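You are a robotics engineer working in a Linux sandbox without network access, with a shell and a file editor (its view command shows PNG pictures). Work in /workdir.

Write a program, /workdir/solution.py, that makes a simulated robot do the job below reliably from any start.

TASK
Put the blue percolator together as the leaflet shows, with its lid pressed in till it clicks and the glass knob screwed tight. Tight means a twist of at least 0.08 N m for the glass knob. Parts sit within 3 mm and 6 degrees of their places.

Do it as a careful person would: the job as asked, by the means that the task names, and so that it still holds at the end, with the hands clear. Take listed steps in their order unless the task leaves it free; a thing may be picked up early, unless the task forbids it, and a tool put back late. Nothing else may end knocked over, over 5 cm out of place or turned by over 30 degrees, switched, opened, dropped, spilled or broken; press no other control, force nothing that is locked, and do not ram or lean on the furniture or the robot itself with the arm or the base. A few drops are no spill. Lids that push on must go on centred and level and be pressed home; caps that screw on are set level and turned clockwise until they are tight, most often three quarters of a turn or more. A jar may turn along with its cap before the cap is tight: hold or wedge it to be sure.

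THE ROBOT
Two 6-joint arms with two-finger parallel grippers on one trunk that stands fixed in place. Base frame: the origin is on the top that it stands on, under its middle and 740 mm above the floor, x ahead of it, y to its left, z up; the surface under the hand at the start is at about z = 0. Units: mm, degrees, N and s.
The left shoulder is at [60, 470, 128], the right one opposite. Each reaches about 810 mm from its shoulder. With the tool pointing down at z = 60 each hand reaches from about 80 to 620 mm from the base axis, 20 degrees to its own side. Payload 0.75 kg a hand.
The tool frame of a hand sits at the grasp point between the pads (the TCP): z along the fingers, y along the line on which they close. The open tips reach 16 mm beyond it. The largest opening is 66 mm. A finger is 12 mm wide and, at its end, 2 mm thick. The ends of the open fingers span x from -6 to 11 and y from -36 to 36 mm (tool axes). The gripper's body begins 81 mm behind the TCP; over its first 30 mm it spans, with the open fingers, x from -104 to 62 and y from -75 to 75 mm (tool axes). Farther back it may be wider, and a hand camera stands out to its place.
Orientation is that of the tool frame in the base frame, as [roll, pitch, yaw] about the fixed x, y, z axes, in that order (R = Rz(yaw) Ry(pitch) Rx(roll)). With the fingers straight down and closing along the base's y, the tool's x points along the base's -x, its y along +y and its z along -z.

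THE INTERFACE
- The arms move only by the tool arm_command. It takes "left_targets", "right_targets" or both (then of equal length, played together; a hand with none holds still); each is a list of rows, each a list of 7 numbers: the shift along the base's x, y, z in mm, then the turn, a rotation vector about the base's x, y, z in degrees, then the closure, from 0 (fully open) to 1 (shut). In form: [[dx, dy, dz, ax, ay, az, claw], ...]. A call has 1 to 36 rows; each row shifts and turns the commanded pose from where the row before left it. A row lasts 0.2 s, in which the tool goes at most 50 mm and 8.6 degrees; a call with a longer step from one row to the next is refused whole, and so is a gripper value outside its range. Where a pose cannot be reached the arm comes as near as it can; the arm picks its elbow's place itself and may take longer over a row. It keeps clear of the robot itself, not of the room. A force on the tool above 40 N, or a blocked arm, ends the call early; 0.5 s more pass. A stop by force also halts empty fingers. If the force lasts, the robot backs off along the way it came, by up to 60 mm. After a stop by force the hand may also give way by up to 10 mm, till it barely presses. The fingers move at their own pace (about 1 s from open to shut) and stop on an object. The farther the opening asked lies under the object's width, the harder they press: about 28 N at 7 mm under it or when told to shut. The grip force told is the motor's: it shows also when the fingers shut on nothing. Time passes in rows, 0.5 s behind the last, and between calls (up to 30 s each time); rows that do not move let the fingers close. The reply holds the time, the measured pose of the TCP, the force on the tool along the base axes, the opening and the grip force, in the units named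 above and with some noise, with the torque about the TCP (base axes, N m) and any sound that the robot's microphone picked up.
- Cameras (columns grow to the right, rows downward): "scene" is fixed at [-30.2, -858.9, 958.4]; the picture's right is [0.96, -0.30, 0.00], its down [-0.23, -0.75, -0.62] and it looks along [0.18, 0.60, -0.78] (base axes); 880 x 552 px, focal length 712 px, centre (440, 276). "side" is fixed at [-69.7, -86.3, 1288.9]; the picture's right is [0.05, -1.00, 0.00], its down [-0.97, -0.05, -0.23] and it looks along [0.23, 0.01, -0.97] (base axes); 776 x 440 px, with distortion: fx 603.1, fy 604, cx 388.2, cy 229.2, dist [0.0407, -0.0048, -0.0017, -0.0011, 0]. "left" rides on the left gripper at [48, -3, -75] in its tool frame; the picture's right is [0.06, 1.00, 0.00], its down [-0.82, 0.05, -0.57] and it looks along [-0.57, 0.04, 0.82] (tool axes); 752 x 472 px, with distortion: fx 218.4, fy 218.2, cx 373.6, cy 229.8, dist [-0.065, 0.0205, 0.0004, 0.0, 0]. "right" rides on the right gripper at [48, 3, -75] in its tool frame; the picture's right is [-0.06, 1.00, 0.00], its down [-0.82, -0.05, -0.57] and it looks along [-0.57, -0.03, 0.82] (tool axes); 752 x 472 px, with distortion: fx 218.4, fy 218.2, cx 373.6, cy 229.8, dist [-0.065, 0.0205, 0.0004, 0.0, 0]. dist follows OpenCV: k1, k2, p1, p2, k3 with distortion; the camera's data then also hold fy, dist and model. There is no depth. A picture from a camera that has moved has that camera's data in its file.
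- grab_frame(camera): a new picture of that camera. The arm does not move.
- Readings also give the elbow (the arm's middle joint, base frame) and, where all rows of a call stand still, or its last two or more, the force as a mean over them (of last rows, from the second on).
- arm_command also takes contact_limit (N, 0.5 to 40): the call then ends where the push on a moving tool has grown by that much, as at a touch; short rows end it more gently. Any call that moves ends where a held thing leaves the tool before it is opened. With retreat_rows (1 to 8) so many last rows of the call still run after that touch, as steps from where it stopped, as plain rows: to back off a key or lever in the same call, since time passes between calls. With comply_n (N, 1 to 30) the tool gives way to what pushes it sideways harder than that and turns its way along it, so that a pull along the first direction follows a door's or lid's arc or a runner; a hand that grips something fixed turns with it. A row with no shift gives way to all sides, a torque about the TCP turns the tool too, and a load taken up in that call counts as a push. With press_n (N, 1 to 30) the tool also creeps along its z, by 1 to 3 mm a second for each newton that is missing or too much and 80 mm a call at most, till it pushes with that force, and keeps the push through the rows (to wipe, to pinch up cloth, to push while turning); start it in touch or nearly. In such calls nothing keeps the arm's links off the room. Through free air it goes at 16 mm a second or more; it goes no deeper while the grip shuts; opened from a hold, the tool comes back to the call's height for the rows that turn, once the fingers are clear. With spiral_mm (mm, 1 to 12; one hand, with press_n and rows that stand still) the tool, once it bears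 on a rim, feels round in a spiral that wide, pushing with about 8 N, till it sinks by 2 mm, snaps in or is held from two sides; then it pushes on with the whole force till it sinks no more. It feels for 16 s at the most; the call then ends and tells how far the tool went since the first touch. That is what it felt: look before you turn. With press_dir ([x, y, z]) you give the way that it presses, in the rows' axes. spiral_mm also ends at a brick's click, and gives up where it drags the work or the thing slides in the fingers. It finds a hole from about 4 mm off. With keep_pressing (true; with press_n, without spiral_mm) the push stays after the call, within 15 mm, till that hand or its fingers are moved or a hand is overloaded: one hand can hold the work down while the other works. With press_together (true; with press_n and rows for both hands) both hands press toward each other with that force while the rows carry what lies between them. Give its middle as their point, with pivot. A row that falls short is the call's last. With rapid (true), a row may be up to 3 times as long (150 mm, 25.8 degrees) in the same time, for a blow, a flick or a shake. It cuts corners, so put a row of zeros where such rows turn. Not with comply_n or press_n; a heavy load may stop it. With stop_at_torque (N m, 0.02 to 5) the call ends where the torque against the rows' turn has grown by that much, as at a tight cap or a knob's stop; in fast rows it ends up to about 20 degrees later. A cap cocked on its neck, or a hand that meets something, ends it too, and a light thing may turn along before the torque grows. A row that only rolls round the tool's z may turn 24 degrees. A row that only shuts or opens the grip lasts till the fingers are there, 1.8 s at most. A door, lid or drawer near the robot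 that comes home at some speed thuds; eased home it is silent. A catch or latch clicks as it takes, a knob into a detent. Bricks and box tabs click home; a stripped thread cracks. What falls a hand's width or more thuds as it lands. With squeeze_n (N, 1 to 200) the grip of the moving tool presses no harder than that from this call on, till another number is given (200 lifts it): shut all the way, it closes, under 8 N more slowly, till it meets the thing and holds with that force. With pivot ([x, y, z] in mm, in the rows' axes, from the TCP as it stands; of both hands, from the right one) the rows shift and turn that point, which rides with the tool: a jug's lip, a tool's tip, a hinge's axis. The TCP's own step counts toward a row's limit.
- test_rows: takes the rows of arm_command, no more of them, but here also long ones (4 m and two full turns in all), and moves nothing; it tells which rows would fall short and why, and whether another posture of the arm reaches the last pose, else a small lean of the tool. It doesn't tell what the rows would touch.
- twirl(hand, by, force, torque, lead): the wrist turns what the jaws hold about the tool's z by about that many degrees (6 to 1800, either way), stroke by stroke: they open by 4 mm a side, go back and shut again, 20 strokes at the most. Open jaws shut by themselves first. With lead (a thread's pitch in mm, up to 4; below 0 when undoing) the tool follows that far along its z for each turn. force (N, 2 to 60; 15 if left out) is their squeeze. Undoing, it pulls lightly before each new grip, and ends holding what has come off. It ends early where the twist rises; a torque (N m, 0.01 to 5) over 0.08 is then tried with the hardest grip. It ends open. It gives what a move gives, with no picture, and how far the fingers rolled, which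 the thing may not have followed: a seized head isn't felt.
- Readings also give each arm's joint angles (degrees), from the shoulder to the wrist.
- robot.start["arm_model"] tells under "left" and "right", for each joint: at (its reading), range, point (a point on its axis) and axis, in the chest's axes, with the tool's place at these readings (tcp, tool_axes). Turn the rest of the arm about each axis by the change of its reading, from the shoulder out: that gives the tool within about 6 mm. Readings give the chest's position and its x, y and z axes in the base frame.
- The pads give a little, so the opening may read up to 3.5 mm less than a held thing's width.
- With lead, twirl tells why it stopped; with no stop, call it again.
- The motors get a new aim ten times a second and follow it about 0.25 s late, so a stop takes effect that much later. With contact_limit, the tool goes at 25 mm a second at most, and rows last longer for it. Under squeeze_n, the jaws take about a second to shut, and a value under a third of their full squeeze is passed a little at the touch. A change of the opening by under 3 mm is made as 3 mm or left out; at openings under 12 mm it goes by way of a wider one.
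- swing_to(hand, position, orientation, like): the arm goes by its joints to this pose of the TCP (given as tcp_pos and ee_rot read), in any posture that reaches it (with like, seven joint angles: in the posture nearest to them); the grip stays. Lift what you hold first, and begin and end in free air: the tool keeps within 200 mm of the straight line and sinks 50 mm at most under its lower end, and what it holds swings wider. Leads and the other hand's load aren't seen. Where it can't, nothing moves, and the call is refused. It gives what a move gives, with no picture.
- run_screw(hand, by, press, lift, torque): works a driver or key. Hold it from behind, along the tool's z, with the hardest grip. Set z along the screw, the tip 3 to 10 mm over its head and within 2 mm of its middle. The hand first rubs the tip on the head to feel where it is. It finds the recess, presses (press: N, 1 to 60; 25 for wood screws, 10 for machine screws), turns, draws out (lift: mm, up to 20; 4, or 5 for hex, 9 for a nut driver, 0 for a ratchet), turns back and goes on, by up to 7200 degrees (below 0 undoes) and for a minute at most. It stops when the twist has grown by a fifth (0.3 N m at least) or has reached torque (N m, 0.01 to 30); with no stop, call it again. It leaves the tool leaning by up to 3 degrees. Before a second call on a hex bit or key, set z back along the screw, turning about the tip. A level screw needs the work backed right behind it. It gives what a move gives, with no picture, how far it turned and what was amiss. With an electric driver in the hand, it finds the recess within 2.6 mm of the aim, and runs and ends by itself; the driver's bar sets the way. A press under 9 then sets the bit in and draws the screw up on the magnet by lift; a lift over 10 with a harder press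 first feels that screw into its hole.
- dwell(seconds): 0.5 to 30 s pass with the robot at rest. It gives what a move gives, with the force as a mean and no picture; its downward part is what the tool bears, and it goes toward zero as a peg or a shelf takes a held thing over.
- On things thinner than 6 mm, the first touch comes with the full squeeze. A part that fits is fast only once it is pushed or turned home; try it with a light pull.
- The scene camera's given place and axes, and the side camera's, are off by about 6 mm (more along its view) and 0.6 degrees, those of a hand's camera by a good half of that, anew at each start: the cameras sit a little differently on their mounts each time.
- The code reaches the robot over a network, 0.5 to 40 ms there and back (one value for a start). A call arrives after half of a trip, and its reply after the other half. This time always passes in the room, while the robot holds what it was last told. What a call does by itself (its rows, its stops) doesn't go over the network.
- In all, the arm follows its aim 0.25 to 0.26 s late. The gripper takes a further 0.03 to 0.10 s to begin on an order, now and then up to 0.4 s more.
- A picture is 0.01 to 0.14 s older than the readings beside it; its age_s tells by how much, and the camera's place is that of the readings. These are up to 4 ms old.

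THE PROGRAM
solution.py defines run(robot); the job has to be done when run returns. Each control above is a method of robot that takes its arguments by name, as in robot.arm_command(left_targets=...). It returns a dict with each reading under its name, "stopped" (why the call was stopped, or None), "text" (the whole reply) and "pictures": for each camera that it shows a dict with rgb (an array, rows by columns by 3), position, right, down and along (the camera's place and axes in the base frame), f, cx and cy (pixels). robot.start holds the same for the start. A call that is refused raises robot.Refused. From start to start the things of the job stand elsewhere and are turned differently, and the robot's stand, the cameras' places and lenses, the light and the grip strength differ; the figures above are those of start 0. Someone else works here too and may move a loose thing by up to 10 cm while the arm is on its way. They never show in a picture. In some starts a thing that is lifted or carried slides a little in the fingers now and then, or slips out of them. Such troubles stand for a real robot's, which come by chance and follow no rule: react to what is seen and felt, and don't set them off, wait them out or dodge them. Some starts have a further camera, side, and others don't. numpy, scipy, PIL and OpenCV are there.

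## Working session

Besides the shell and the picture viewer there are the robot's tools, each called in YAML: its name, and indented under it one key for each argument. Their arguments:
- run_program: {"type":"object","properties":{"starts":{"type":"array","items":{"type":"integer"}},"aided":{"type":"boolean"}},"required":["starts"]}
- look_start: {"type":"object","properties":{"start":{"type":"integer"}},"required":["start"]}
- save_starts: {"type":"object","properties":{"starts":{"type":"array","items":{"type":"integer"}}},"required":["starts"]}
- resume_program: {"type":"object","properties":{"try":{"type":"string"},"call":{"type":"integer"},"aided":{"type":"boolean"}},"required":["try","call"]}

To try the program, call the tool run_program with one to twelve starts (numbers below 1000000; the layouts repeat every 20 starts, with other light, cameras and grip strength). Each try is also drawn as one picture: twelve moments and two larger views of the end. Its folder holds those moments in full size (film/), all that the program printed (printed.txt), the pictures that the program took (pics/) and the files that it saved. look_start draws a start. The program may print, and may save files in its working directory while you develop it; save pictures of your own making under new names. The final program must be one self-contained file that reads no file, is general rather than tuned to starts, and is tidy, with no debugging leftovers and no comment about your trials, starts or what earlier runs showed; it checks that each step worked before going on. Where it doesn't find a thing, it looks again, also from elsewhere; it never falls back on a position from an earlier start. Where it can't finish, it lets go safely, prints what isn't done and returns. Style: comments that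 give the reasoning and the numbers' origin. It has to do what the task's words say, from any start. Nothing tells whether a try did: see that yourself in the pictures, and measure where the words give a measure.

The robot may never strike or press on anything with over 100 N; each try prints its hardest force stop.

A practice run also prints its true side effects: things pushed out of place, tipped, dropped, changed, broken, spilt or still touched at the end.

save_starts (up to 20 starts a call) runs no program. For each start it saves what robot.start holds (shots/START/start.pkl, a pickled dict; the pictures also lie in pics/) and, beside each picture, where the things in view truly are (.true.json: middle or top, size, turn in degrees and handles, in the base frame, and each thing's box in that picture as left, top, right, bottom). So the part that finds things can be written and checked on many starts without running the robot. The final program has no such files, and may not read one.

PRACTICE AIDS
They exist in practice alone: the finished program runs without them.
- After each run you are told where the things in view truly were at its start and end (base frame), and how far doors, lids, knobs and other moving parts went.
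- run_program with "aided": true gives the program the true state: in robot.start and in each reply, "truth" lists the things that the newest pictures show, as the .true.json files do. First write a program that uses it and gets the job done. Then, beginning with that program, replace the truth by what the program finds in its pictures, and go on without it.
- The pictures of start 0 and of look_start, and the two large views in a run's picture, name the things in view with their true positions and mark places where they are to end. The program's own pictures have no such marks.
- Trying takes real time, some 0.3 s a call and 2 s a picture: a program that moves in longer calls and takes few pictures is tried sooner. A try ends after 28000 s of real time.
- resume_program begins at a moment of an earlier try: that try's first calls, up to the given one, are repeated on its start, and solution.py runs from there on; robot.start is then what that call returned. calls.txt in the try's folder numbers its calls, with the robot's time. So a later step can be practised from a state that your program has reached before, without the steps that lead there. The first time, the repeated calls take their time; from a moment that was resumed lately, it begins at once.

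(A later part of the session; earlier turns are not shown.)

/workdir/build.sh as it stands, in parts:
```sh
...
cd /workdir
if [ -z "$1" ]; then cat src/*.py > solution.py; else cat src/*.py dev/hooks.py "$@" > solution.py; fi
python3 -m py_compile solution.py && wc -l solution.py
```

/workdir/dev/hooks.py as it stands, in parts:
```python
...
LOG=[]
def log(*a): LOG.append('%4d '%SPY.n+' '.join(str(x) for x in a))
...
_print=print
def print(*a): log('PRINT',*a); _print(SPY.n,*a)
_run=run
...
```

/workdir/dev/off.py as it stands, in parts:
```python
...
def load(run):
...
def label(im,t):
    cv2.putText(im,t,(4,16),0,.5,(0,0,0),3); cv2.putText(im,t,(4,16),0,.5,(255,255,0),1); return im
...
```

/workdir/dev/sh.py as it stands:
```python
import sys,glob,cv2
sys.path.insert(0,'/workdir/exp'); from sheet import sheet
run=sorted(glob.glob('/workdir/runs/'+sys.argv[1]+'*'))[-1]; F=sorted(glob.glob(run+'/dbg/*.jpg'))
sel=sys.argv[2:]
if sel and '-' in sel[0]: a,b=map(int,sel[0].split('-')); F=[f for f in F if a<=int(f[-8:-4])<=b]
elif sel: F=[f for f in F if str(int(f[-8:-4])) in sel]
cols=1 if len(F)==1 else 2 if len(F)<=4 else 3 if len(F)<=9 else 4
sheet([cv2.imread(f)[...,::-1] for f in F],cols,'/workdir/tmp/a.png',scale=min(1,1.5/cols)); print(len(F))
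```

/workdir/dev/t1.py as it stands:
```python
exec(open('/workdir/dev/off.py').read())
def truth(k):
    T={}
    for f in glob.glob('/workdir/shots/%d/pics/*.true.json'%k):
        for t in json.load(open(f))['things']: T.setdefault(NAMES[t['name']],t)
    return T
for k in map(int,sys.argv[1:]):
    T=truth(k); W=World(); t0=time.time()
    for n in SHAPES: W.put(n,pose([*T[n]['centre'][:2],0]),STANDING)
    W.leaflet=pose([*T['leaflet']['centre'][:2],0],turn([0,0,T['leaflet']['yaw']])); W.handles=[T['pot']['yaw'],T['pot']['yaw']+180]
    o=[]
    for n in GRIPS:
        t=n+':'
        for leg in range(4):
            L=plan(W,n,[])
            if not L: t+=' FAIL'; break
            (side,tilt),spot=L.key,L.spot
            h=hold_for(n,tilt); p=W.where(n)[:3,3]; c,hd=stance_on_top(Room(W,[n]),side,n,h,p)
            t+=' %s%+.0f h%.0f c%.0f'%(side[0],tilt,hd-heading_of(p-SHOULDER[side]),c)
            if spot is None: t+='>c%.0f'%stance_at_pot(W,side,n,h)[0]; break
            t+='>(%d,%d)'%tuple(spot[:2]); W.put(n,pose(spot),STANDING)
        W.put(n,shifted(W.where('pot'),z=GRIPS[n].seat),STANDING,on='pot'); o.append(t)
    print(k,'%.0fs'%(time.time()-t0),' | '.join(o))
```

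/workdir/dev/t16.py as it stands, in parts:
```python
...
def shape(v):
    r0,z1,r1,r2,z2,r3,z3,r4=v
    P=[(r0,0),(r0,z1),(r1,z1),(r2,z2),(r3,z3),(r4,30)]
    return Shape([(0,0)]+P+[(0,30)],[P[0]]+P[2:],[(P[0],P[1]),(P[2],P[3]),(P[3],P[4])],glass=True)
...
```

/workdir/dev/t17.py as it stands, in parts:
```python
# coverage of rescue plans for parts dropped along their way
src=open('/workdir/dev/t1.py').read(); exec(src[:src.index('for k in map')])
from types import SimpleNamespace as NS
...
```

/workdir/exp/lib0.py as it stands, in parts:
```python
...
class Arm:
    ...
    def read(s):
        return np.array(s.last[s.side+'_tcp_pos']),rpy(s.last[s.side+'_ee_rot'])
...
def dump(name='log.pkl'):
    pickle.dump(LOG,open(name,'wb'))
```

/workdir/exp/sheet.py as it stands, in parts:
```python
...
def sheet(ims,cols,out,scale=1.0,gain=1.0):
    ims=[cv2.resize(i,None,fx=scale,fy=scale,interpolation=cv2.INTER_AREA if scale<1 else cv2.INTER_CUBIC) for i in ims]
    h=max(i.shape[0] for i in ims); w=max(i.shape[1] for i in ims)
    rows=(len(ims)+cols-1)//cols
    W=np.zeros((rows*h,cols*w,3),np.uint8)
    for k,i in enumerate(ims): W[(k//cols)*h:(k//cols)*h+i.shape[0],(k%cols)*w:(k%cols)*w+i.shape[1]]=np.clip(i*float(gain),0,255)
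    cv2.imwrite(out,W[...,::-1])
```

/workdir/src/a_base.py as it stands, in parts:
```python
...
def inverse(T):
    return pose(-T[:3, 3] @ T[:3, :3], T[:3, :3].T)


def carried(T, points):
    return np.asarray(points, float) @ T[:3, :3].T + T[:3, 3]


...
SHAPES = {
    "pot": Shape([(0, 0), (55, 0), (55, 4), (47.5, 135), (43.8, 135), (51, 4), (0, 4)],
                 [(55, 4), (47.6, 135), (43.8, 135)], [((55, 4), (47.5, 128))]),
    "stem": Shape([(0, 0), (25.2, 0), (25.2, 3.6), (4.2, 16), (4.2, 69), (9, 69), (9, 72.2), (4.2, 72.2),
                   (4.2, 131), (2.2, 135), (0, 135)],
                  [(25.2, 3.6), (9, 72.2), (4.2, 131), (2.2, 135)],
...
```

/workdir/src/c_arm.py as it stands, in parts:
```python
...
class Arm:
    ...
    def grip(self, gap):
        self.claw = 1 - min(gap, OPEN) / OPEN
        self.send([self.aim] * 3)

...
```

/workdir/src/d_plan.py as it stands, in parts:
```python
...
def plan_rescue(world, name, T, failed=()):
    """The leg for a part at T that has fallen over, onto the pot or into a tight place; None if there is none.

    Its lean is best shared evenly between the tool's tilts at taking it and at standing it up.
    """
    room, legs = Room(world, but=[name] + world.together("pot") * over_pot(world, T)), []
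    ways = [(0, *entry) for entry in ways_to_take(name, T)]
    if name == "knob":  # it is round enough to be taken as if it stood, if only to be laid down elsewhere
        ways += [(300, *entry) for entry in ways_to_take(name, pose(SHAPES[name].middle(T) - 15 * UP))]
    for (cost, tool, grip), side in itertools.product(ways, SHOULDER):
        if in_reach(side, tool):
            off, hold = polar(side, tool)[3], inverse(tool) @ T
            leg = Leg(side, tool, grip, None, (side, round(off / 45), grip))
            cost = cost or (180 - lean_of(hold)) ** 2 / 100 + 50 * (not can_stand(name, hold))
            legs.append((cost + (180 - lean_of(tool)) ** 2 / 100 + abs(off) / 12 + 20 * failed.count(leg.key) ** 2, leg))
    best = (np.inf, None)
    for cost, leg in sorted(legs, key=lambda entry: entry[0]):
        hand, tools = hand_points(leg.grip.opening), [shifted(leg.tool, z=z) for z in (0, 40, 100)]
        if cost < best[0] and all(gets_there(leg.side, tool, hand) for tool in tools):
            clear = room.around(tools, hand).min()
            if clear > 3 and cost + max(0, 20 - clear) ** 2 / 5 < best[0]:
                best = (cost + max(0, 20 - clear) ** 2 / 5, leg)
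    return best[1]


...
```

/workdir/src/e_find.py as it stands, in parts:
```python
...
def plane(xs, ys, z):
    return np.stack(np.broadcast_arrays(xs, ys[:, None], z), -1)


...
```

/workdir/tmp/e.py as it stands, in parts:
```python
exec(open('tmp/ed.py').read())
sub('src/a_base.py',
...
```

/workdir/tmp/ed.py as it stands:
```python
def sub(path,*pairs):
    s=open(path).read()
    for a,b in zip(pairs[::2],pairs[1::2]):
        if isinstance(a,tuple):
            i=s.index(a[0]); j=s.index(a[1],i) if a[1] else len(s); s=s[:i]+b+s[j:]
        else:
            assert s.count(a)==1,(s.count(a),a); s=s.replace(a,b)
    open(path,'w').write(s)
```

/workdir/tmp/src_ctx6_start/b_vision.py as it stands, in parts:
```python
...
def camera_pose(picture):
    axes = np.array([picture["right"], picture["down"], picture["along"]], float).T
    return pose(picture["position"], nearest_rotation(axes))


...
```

run_program:
  starts: [60,61,63,64,65,68,69,71]
  aided: true

```text
start 60: the program ran to its end; ended at 371 s after 297 calls; force stops 0; side effects: none; picture: runs/026_start60/film.png
truly, at the start (base frame, mm): percolator pot middle [270.0, -100.0, 68.0], turned 17.0 degrees; pump stem middle [85.0, -50.0, 68.0], turned 91.0 degrees; percolator basket middle [4.0, 141.0, 23.0], turned -179.0 degrees; spreader plate middle [118.0, 247.0, 9.0], turned -97.0 degrees; percolator lid middle [179.0, -320.0, 14.0], turned 18.0 degrees; glass knob middle [232.0, -505.0, 15.0], turned 30.0 degrees; leaflet middle [453.0, -439.0, 133.0], turned -71.0 degrees
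truly, at the end (base frame, mm): percolator pot middle [270.0, -100.0, 68.0], turned 17.0 degrees; pump stem middle [269.0, -102.0, 72.0], turned 75.0 degrees; percolator basket middle [197.0, 386.0, 23.0], turned -98.0 degrees; spreader plate middle [118.0, 247.0, 9.0], turned -97.0 degrees; percolator lid middle [179.0, -320.0, 14.0], turned 18.0 degrees; glass knob middle [232.0, -505.0, 15.0], turned 30.0 degrees; leaflet middle [453.0, -439.0, 133.0], turned -71.0 degrees
67 DROPPED {stem [171.0, -61.0] t0 y89 z0.0} from [195.  -65.7 321. ]
67 Setback: dropped.
252 DROPPED {basket [197.0, 386.0] t0 y-98 z0.0} from [257.7 -49.3 248.9]
252 Setback: dropped.
296 Stopped: no arm can take the basket where it is.
297 Not done: the basket isn't in place; the plate isn't in place; the lid isn't in place; the knob isn't in place.
calls 297 t 370.6 real 636

start 61: the program crashed; ended at 1593 s after 1267 calls; force stops 4, the hardest at 64 N; side effects: perc lid is still touched; picture: runs/026_start61/film.png
truly, at the start (base frame, mm): percolator pot middle [218.0, 18.0, 68.0], turned -13.0 degrees; pump stem middle [310.0, 141.0, 68.0], turned 179.0 degrees; percolator basket middle [-4.0, 146.0, 23.0], turned 174.0 degrees; spreader plate middle [431.0, 187.0, 9.0], turned 47.0 degrees; percolator lid middle [47.0, -140.0, 14.0], turned -171.0 degrees; glass knob middle [191.0, -487.0, 15.0], turned 156.0 degrees; leaflet middle [398.0, -383.0, 133.0], turned -91.0 degrees
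truly, at the end (base frame, mm): 
67 DROPPED {stem [255.0, 254.0] t99 y177 z-24.0} from [232.5 140.  321.6]
67 Setback: dropped.
293 DROPPED {basket [241.0, 3.0] t5 y-156 z133.0} from [229.8   9.  240.9]
293 Setback: dropped.
427 DROPPED {plate [237.0, -10.0] t3 y-18 z132.0} from [230.3  -8.4 227. ]
427 Setback: dropped.
542 DROPPED {lid [272.0, -131.0] t180 y43 z0.0} from [235.3 -22.7 225.1]
542 Setback: dropped.
596 Setback: the right arm stopped: stopped in row 3 (right hand): the held thing left the tool; the commanded pose is now the measured one.
636 Setback: the fingers closed to 0 mm, which isn't the lid.
703 Setback: the right hand doesn't get to its place.
874 Setback: the fingers met something above the knob.
913 Setback: the fingers met something above the knob.
969 Setback: the right arm stopped: stopped in row 2 (right hand): the force on the tool passed its limit at 40 N (the readings are from after the stop); the commanded pose is now the measured one.
1045 DROPPED {knob [40.0, -307.0] t155 y17 z-7.0} from [ 146.4 -141.   129.7]
1045 Setback: dropped.
1087 Setback: the knob isn't where it was.
1142 Setback: the pot isn't where it was.
1259 Stopped: can't find the pot.
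1261 Setback: the left arm stopped: stopped in row 10 (left hand): the force on the tool passed its limit at 49 N (the readings are from after the stop); the commanded pose is now the measured one.
1264 Setback: the left arm stopped: stopped in row 5 (left hand): the force on the tool passed its limit at 64 N (the readings are from after the stop); the commanded pose is now the measured one.
1267 Setback: the left arm stopped: stopped in row 5 (left hand): the force on the tool passed its limit at 48 N (the readings are from after the stop); the commanded pose is now the measured one.
1267 Not done: the knob isn't in place.
calls 1267 t 1592.8 real 3170
Traceback (most recent call last):
  File "solution.py", line 2049, in run
    pickle.dump((spy.calls,spy.shots,spy.states),open('calls.pkl','wb')); open('log.txt','w').write('\n'.join(LOG)+'\n')
    ~~~~~~~~~~~^^^^^^^^^^^^^^^^^^^^^^^^^^^^^^^^^^^^^^^^^^^^^^^^^^^^^^^^^
_pickle.PicklingError: Can't pickle <class '<run_path>.Pinch'>: import of module '<run_path>' failed

start 63: the program crashed; ended at 3195 s after 2042 calls; force stops 23, the hardest at 81 N; side effects: none; picture: runs/026_start63/film.png
truly, at the start (base frame, mm): percolator pot middle [257.0, 195.0, 68.0], turned 82.0 degrees; pump stem middle [147.0, -22.0, 68.0], turned -53.0 degrees; percolator basket middle [33.0, 180.0, 23.0], turned 169.0 degrees; spreader plate middle [-84.0, 251.0, 9.0], turned -83.0 degrees; percolator lid middle [217.0, -137.0, 14.0], turned 98.0 degrees; glass knob middle [86.0, -115.0, 15.0], turned 124.0 degrees; leaflet middle [469.0, -252.0, 133.0], turned -80.0 degrees
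truly, at the end (base frame, mm): percolator pot middle [257.0, 195.0, 68.0], turned 82.0 degrees; pump stem middle [255.0, 213.0, 76.0], turned -30.0 degrees; percolator basket middle [256.0, 178.0, 58.0], turned -175.0 degrees; spreader plate middle [-84.0, 251.0, 9.0], turned -83.0 degrees; percolator lid middle [217.0, -137.0, 14.0], turned 98.0 degrees; glass knob middle [86.0, -115.0, 15.0], turned 124.0 degrees; leaflet middle [469.0, -252.0, 133.0], turned -80.0 degrees
): the force on the tool passed its limit at 58 N (the readings are from after the stop); the commanded pose is now the measured one.
1425 Setback: the left arm stopped: stopped in row 12 (left hand): the force on the tool passed its limit at 55 N (the readings are from after the stop); the commanded pose is now the measured one.
1508 Setback: the left arm stopped: stopped in row 12 (left hand): the force on the tool passed its limit at 54 N (the readings are from after the stop); the commanded pose is now the measured one.
1595 Setback: the left arm stopped: stopped in row 11 (left hand): the force on the tool passed its limit at 58 N (the readings are from after the stop); the commanded pose is now the measured one.
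1678 Setback: the left arm stopped: stopped in row 12 (left hand): the force on the tool passed its limit at 62 N (the readings are from after the stop); the commanded pose is now the measured one.
1778 Setback: the left arm stopped: stopped in row 31 (left hand): the force on the tool passed its limit at 65 N (the readings are from after the stop); the commanded pose is now the measured one.
1871 Setback: the left arm stopped: stopped in row 12 (left hand): the force on the tool passed its limit at 46 N (the readings are from after the stop); the commanded pose is now the measured one.
1958 Setback: the left arm stopped: stopped in row 12 (left hand): the force on the tool passed its limit at 59 N (the readings are from after the stop); the commanded pose is now the measured one.
2041 Setback: the left arm stopped: stopped in row 12 (left hand): the force on the tool passed its limit at 50 N (the readings are from after the stop); the commanded pose is now the measured one.
2041 Stopped: too many setbacks with the basket.
2042 Not done: the basket isn't in place; the plate isn't in place; the lid isn't in place; the knob isn't in place.
calls 2042 t 3194.8 real 4763
Traceback (most recent call last):
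  File "solution.py", line 2049, in run
    pickle.dump((spy.calls,spy.shots,spy.states),open('calls.pkl','wb')); open('log.txt','w').write('\n'.join(LOG)+'\n')
    ~~~~~~~~~~~^^^^^^^^^^^^^^^^^^^^^^^^^^^^^^^^^^^^^^^^^^^^^^^^^^^^^^^^^
_pickle.PicklingError: Can't pickle <class '<run_path>.Grip'>: import of module '<run_path>' failed

start 64: the program ran to its end; ended at 586 s after 398 calls; force stops 0; side effects: none; picture: runs/026_start64/film.png
truly, at the start (base frame, mm): percolator pot middle [205.0, -159.0, 68.0], turned 16.0 degrees; pump stem middle [375.0, -123.0, 68.0], turned 6.0 degrees; percolator basket middle [285.0, 358.0, 23.0], turned -92.0 degrees; spreader plate middle [491.0, 231.0, 9.0], turned -21.0 degrees; percolator lid middle [332.0, -397.0, 14.0], turned 104.0 degrees; glass knob middle [200.0, -427.0, 15.0], turned 48.0 degrees; leaflet middle [596.0, -386.0, 133.0], turned -101.0 degrees
truly, at the end (base frame, mm): percolator pot middle [269.0, -85.0, 68.0], turned 15.0 degrees; pump stem middle [440.0, -57.0, 15.0], turned -136.0 degrees; percolator basket middle [285.0, 358.0, 23.0], turned -92.0 degrees; spreader plate middle [491.0, 231.0, 9.0], turned -21.0 degrees; percolator lid middle [332.0, -397.0, 14.0], turned 104.0 degrees; glass knob middle [200.0, -427.0, 15.0], turned 48.0 degrees; leaflet middle [596.0, -386.0, 133.0], turned -101.0 degrees
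70 DROPPED {stem [440.0, -57.0] t99 y-136 z-23.0} from [316.4 -85.2 314.5]
70 Setback: dropped.
397 Stopped: can't find the stem.
398 Not done: the stem isn't in place; the basket isn't in place; the plate isn't in place; the lid isn't in place; the knob isn't in place.
calls 398 t 586.4 real 964

start 65: the program crashed; ended at 1819 s after 1574 calls; force stops 3, the hardest at 70 N; side effects: perc lid is still touched; picture: runs/026_start65/film.png
truly, at the start (base frame, mm): percolator pot middle [217.0, -224.0, 68.0], turned -23.0 degrees; pump stem middle [210.0, -53.0, 68.0], turned 167.0 degrees; percolator basket middle [117.0, 188.0, 23.0], turned -128.0 degrees; spreader plate middle [470.0, 175.0, 9.0], turned -34.0 degrees; percolator lid middle [357.0, -665.0, 14.0], turned -24.0 degrees; glass knob middle [324.0, -439.0, 15.0], turned -7.0 degrees; leaflet middle [613.0, -342.0, 133.0], turned -101.0 degrees
truly, at the end (base frame, mm): percolator pot middle [55.0, -241.0, 69.0], turned 19.0 degrees; pump stem middle [54.0, -242.0, 73.0], turned 67.0 degrees; spreader plate middle [52.0, -241.0, 126.0], turned -8.0 degrees; percolator lid middle [52.0, -241.0, 144.0], turned 27.0 degrees; glass knob middle [379.0, -157.0, 17.0], turned -123.0 degrees
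68 DROPPED {stem [310.0, -144.0] t99 y-91 z-30.0} from [ 222.4 -137.5  323. ]
68 Setback: dropped.
448 DROPPED {basket [179.0, -71.0] t180 y147 z0.0} from [ 213.8 -192.1  247.7]
448 Setback: dropped.
801 DROPPED {plate [224.0, -211.0] t5 y-57 z129.0} from [ 226.  -209.9  223.5]
801 Setback: dropped.
920 DROPPED {lid [431.0, -113.0] t163 y-151 z-14.0} from [ 271.4 -213.3  220.3]
920 Setback: dropped.
987 Setback: the fingers closed to 0 mm, which isn't the lid.
1202 DROPPED {knob [176.0, -356.0] t180 y108 z0.0} from [ 225.1 -320.6  239.8]
1202 Setback: dropped.
1235 Setback: the right arm stopped: out of reach.
1265 Setback: the right arm stopped: out of reach.
1301 Setback: the right arm stopped: out of reach.
1451 Setback: the pot isn't where it was.
1567 Stopped: can't find the pot.
1568 Setback: the right arm stopped: stopped in row 9 (right hand): the force on the tool passed its limit at 70 N (the readings are from after the stop); the commanded pose is now the measured one.
1571 Setback: the right arm stopped: stopped in row 5 (right hand): the force on the tool passed its limit at 50 N (the readings are from after the stop); the commanded pose is now the measured one.
1574 Setback: the right arm stopped: stopped in row 5 (right hand): the force on the tool passed its limit at 48 N (the readings are from after the stop); the commanded pose is now the measured one.
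1574 Not done: the knob isn't in place.
calls 1574 t 1819.0 real 3355
Traceback (most recent call last):
  File "solution.py", line 2049, in run
    pickle.dump((spy.calls,spy.shots,spy.states),open('calls.pkl','wb')); open('log.txt','w').write('\n'.join(LOG)+'\n')
    ~~~~~~~~~~~^^^^^^^^^^^^^^^^^^^^^^^^^^^^^^^^^^^^^^^^^^^^^^^^^^^^^^^^^
_pickle.PicklingError: Can't pickle <class '<run_path>.Pinch'>: import of module '<run_path>' failed

start 68: the program crashed; ended at 2133 s after 1813 calls; force stops 3, the hardest at 66 N; side effects: perc knob broken; perc lid is still touched; perc lid was dropped, not set down; picture: runs/026_start68/film.png
truly, at the start (base frame, mm): percolator pot middle [223.0, -169.0, 68.0], turned -24.0 degrees; pump stem middle [337.0, 134.0, 68.0], turned 83.0 degrees; percolator basket middle [242.0, 144.0, 23.0], turned -80.0 degrees; spreader plate middle [372.0, 302.0, 9.0], turned 55.0 degrees; percolator lid middle [361.0, -354.0, 14.0], turned 100.0 degrees; glass knob middle [234.0, -498.0, 15.0], turned 166.0 degrees; leaflet middle [608.0, -424.0, 133.0], turned -86.0 degrees
truly, at the end (base frame, mm): percolator pot middle [56.0, -245.0, 72.0], turned -21.0 degrees; pump stem middle [54.0, -244.0, 76.0], turned 39.0 degrees; spreader plate middle [52.0, -240.0, 129.0], turned 174.0 degrees; percolator lid middle [51.0, -239.0, 147.0], turned -85.0 degrees; glass knob middle [5919.0, 10606.0, -60737.0], turned -19.0 degrees
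8]
545 Setback: dropped.
872 Setback: the right arm stopped: stopped in row 6 (right hand): the held thing left the tool; the commanded pose is now the measured one.
923 Setback: the right arm stopped: stopped in row 3 (right hand): the held thing left the tool; the commanded pose is now the measured one.
1047 DROPPED {lid [630.0, -103.0] t0 y146 z0.0} from [ 266.2 -153.3  233.6]
1047 Setback: dropped.
1291 Setback: the right arm stopped: stopped in row 14 (right hand): the held thing left the tool; the commanded pose is now the measured one.
1352 Setback: the right arm stopped: stopped in row 2 (right hand): the held thing left the tool; the commanded pose is now the measured one.
1404 Setback: the right arm stopped: stopped in row 10 (right hand): the held thing left the tool; the commanded pose is now the measured one.
1452 Setback: the right arm stopped: stopped in row 10 (right hand): the held thing left the tool; the commanded pose is now the measured one.
1576 DROPPED {knob [5919.0, 10606.0] t78 y-19 z-60763.0} from [ 212.8 -188.7  234. ]
1576 Setback: dropped.
1604 Setback: the knob isn't where it was.
1631 Setback: the knob isn't where it was.
1690 Setback: the pot isn't where it was.
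1806 Stopped: can't find the pot.
1807 Setback: the right arm stopped: stopped in row 9 (right hand): the force on the tool passed its limit at 51 N (the readings are from after the stop); the commanded pose is now the measured one.
1810 Setback: the right arm stopped: stopped in row 5 (right hand): the force on the tool passed its limit at 66 N (the readings are from after the stop); the commanded pose is now the measured one.
1813 Setback: the right arm stopped: stopped in row 5 (right hand): the force on the tool passed its limit at 49 N (the readings are from after the stop); the commanded pose is now the measured one.
1813 Not done: the knob isn't in place.
calls 1813 t 2133.2 real 3649
Traceback (most recent call last):
  File "solution.py", line 2049, in run
    pickle.dump((spy.calls,spy.shots,spy.states),open('calls.pkl','wb')); open('log.txt','w').write('\n'.join(LOG)+'\n')
    ~~~~~~~~~~~^^^^^^^^^^^^^^^^^^^^^^^^^^^^^^^^^^^^^^^^^^^^^^^^^^^^^^^^^
_pickle.PicklingError: Can't pickle <class '<run_path>.Grip'>: import of module '<run_path>' failed

start 69: the program crashed; ended at 1298 s after 1160 calls; force stops 0; side effects: none; picture: runs/026_start69/film.png
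truly, at the start (base frame, mm): percolator pot middle [317.0, -129.0, 68.0], turned -90.0 degrees; pump stem middle [212.0, 162.0, 68.0], turned -179.0 degrees; percolator basket middle [39.0, 110.0, 23.0], turned 40.0 degrees; spreader plate middle [336.0, 328.0, 9.0], turned -34.0 degrees; percolator lid middle [126.0, -183.0, 14.0], turned 138.0 degrees; glass knob middle [332.0, -545.0, 15.0], turned -39.0 degrees; leaflet middle [562.0, -371.0, 133.0], turned -86.0 degrees
truly, at the end (base frame, mm): percolator pot middle [322.0, -138.0, 68.0], turned -118.0 degrees; pump stem middle [324.0, -137.0, 72.0], turned 130.0 degrees; spreader plate middle [324.0, -137.0, 125.0], turned 132.0 degrees; percolator lid middle [323.0, -137.0, 143.0], turned 58.0 degrees; glass knob middle [323.0, -137.0, 165.0], turned -167.0 degrees; leaflet middle [562.0, -371.0, 133.0], turned -86.0 degrees
124 DROPPED {stem [318.0, -126.0] t0 y156 z4.0} from [ 318.1 -128.5  323.3]
124 Setback: dropped.
257 DROPPED {basket [197.0, -111.0] t90 y-125 z-12.0} from [307.2 -81.  248.5]
257 Setback: dropped.
671 DROPPED {plate [212.0, 5.0] t180 y-69 z0.0} from [308.8 -75.7 230.4]
671 Setback: dropped.
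865 Setback: the lid isn't where it was.
897 DROPPED {lid [316.0, -117.0] t15 y89 z120.0} from [ 317.5 -109.4  224.4]
897 Setback: dropped.
1012 DROPPED {knob [373.0, -469.0] t0 y20 z0.0} from [ 386.1 -418.6  101.3]
1012 Setback: dropped.
1160 The percolator is put together.
calls 1160 t 1298.4 real 2272
Traceback (most recent call last):
  File "solution.py", line 2049, in run
    pickle.dump((spy.calls,spy.shots,spy.states),open('calls.pkl','wb')); open('log.txt','w').write('\n'.join(LOG)+'\n')
    ~~~~~~~~~~~^^^^^^^^^^^^^^^^^^^^^^^^^^^^^^^^^^^^^^^^^^^^^^^^^^^^^^^^^
_pickle.PicklingError: Can't pickle <class '<run_path>.Grip'>: import of module '<run_path>' failed

start 71: the program crashed; ended at 510 s after 386 calls; force stops 0; side effects: none; picture: runs/026_start71/film.png
truly, at the start (base frame, mm): percolator pot middle [174.0, -129.0, 68.0], turned 20.0 degrees; pump stem middle [188.0, 73.0, 68.0], turned -150.0 degrees; percolator basket middle [74.0, 205.0, 23.0], turned -119.0 degrees; spreader plate middle [215.0, 330.0, 9.0], turned 139.0 degrees; percolator lid middle [226.0, -317.0, 14.0], turned -3.0 degrees; glass knob middle [106.0, -318.0, 15.0], turned 36.0 degrees; leaflet middle [458.0, -364.0, 133.0], turned -85.0 degrees
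truly, at the end (base frame, mm): percolator pot middle [174.0, -129.0, 68.0], turned 20.0 degrees; pump stem middle [173.0, -129.0, 72.0], turned 169.0 degrees; percolator basket middle [646.0, 517.0, 30.0], turned 178.0 degrees; spreader plate middle [215.0, 330.0, 9.0], turned 139.0 degrees; percolator lid middle [226.0, -317.0, 14.0], turned -3.0 degrees; glass knob middle [106.0, -318.0, 15.0], turned 36.0 degrees; leaflet middle [458.0, -364.0, 133.0], turned -85.0 degrees
69 DROPPED {stem [250.0, -20.0] t99 y-146 z-21.0} from [181.2  38.2 271.4]
69 Setback: dropped.
354 DROPPED {basket [646.0, 517.0] t90 y178 z-3.0} from [184.2 -74.8 251.6]
354 Setback: dropped.
385 Stopped: no arm can take the basket where it is.
386 Not done: the basket isn't in place; the plate isn't in place; the lid isn't in place; the knob isn't in place.
calls 386 t 510.4 real 861
Traceback (most recent call last):
  File "solution.py", line 2049, in run
    pickle.dump((spy.calls,spy.shots,spy.states),open('calls.pkl','wb')); open('log.txt','w').write('\n'.join(LOG)+'\n')
    ~~~~~~~~~~~^^^^^^^^^^^^^^^^^^^^^^^^^^^^^^^^^^^^^^^^^^^^^^^^^^^^^^^^^
_pickle.PicklingError: Can't pickle <class '<run_path>.Pinch'>: import of module '<run_path>' failed
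```

```bash
cd /workdir && python3 - <<'E'
exec(open('tmp/ed.py').read())
sub('dev/hooks.py',"""pickle.dump((spy.calls,spy.shots,spy.states),open('calls.pkl','wb')); open('log.txt','w').write('\\n'.join(LOG)+'\\n')""","""open('log.txt','w').write('\\n'.join(LOG)+'\\n'); pickle.dump((spy.calls,spy.shots,spy.states),open('calls.pkl','wb'))""",
"def print(*a): log('PRINT',*a); _print(SPY.n,*a)","def print(*a): log('PRINT',*a); _print(SPY.n,*[str(x).replace('; the commanded pose is now the measured one','').replace(' (the readings are from after the stop)','') for x in a])")
sub('src/d_plan.py','(side, round(off / 45), grip))','(side, round(off / 45), grip.width))')
E
sed -n '/DROPPED/,$p' runs/026_start64/log.txt | cut -c1-200 | head -50; head -c 1500 runs/026_start63/printed.txt; sed -n '1415,1427p' runs/026_start63/calls.txt | cut -c1-300
```

```text
  70 PRINT DROPPED {stem [440.0, -57.0] t99 y-136 z-23.0} from [316.4 -85.2 314.5]
  70 PRINT Setback: dropped.
  70 recover
  71 hunt stem [316.4 -85.2 314.5]
  74   look pot 0.77/216/s1 
  77   look knob 0.84/39/s1 lid 0.79/166/s0 pot 0.59/101/s0 
  80   look knob 0.85/56/s3 lid 0.81/166/s1 pot 0.82/33/s2 
  80 inspect stem [ 242. -101.    0.]
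  85   look pot 0.89/85/s1 basket 0.62/227/s0 plate 0.45/137/s1 
  89   look pot 0.94/167/s1 
  93   look ~pot 0.24/65/s5 plate 0.51/138/s1 
  93   located 0.19 [ 221.9 -106.5   67.4] lean 3 az -144 {stem [440.0, -57.0] t99 y-136 z-23.0}
  93 inspect stem [ 205.4 -160.3  135. ]
  98   look ~pot 0.10/213/s9 ~lid 0.88/13/s1 
 102   look ~pot 0.09/207/s22 lid 0.89/127/s0 
 106   look ~pot 0.14/214/s4 
 106   located 0.30 [280.  -72.9 156.6] lean 61 az 53 {stem [440.0, -57.0] t99 y-136 z-23.0}
 106 inspect stem [ 113. -125.    0.]
 111   look ~pot 0.15/148/s5 
 115   look ~pot 0.13/125/s2 plate 0.46/139/s1 
 115   located 0.33 [ 153.9 -135.9   20. ] lean 93 az -1 {stem [440.0, -57.0] t99 y-136 z-23.0}
 119   look basket 0.55/218/s1 
 122   look basket 0.66/222/s1 plate 0.54/139/s2 
 125   look ~pot 0.11/119/s3 
 128   look basket 0.67/221/s1 plate 0.65/139/s1 
 131   look basket 0.53/226/s1 
 135   look  
 138   look ~knob 0.68/22/s13 lid 0.78/158/s2 
 141   look knob 0.84/53/s2 lid 0.77/166/s1 ~pot 0.07/178/s2 
 144   look knob 0.88/57/s4 lid 0.81/166/s0 ~pot 0.10/135/s4 
 147   look ~pot 0.14/181/s4 
 150   look ~pot 0.11/217/s4 
 150 inspect stem [272. -74.   0.]
 155   look ~pot 0.28/27/s23 basket 0.62/226/s1 plate 0.55/139/s1 
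 159   look ~pot 0.10/108/s2 plate 0.45/140/s0 
 163   look ~pot 0.10/20/s8 plate 0.53/139/s1 
 163   located 0.18 [278.6 -70.5  12.8] lean 101 az 118 {stem [440.0, -57.0] t99 y-136 z-23.0}
 163 inspect stem [356. -50.   0.]
 168   look plate 0.59/139/s1 basket 0.62/69/s1 
 172   look ~pot 0.20/18/s18 plate 0.47/139/s1 
 176   look plate 0.57/129/s1 
 176   located 0.19 [307.1 -68.7  11.8] lean 102 az 7 {stem [440.0, -57.0] t99 y-136 z-23.0}
 176 inspect stem [368. -98.   0.]
 181   look plate 0.55/139/s1 
 185   look ~pot 0.29/32/s7 plate 0.53/140/s0 
 189   look  
 189   located 0.20 [ 369.6 -132.4   10.8] lean 101 az -88 {stem [440.0, -57.0] t99 y-136 z-23.0}
 189 inspect stem [383. -80.   0.]
 194   look plate 0.56/139/s1 
 198   look ~pot 0.12/21/s2 plate 0.51/140/s0 
74 DROPPED {stem [257.0, 194.0] t0 y-24 z4.0} from [253.  196.7 316.2]
74 Setback: dropped.
108 Setback: the left arm stopped: stopped in row 23 (left hand): the force on the tool passed its limit at 51 N (the readings are from after the stop); the commanded pose is now the measured one.
208 Setback: the basket isn't where it was.
248 DROPPED {basket [256.0, 178.0] t79 y-175 z13.0} from [256.2 181.6 237.7]
248 Setback: dropped.
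273 Setback: the left arm stopped: stopped in row 16 (left hand): the force on the tool passed its limit at 81 N (the readings are from after the stop); the commanded pose is now the measured one.
360 Setback: the left arm stopped: stopped in row 12 (left hand): the force on the tool passed its limit at 69 N (the readings are from after the stop); the commanded pose is now the measured one.
447 Setback: the left arm stopped: stopped in row 12 (left hand): the force on the tool passed its limit at 62 N (the readings are from after the stop); the commanded pose is now the measured one.
530 Setback: the left arm stopped: stopped in row 12 (left hand): the force on the tool passed its limit at 50 N (the readings are from after the stop); the commanded pose is now the measured one.
630 Setback: the left arm stopped: stopped in row 31 (left hand): the force on the tool passed its limit at 58 N (the readings are from after the stop); the commanded pose is now the measured one.
718 Setback: the left arm stopped: stopped in row 12 (left hand): the force on the 1415 2172.7 s arm_command
1416 2172.8 s grab_frame
1417 2175.0 s arm_command
1418 2175.7 s arm_command
1419 2175.7 s grab_frame
1420 2178.8 s arm_command
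1421 2179.5 s arm_command
1422 2179.5 s grab_frame
1423 2184.5 s arm_command
1424 2188.8 s arm_command
1425 2191.6 s arm_command
1426 2194.8 s arm_command
1427 2195.5 s arm_command
```

View /workdir/runs/026_start63/film.png

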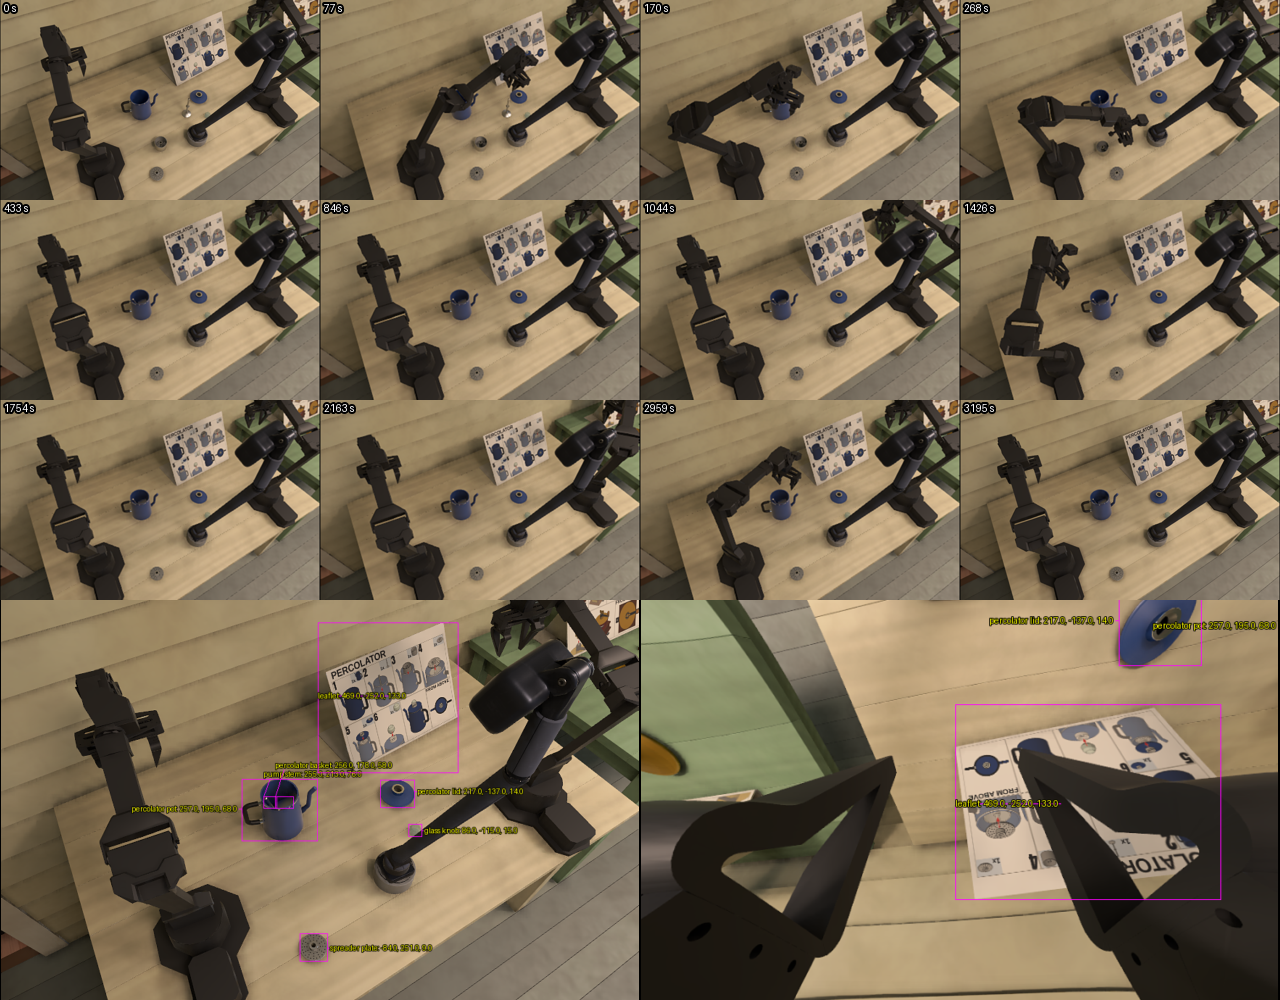

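```bash
cd /workdir && python3 dev/sh.py 026_start63 75-135 && cp tmp/a.png tmp/b.png && cat > dev/t18.py <<'E'
src=open('/workdir/dev/t1.py').read(); exec(src[:src.index('for k in map')])
I=[]
for k in range(20):
    f=glob.glob('/workdir/shots/%d/pics/*side.png'%k)[0]; p=json.load(open(f[:-4]+'.json')); im=cv2.imread(f)[...,::-1]
    g=plane(np.arange(-300,1000,4.),np.arange(1000,-1000,-4.),0.); c=carried(inverse(camera_pose(p)),g)
    K=np.array([[p['f'],0,p['cx']],[0,p.get('fy',p['f']),p['cy']],[0,0,1.]])
    q=cv2.projectPoints(c.reshape(-1,3),np.zeros(3),np.zeros(3),K,np.array(p.get('dist',[0]*5),float))[0].reshape(*g.shape[:2],2)
    o=cv2.remap(im,q.astype(np.float32),None,1).copy()
    for x in (500,600,700,800): o[::6,(x+300)//4]=(255,0,0)
    for y in (-800,-700,700,800): o[(1000-y)//4,::6]=(255,0,0)
    T=truth(k); I.append(label(o,'%d part %d leaf %d'%(k,max(T[n]['centre'][0] for n in SHAPES),T['leaflet']['centre'][0])))
sheet(I,7,'/workdir/tmp/a.png',scale=.8)
E
python3 dev/t18.py
```

```text
15
```

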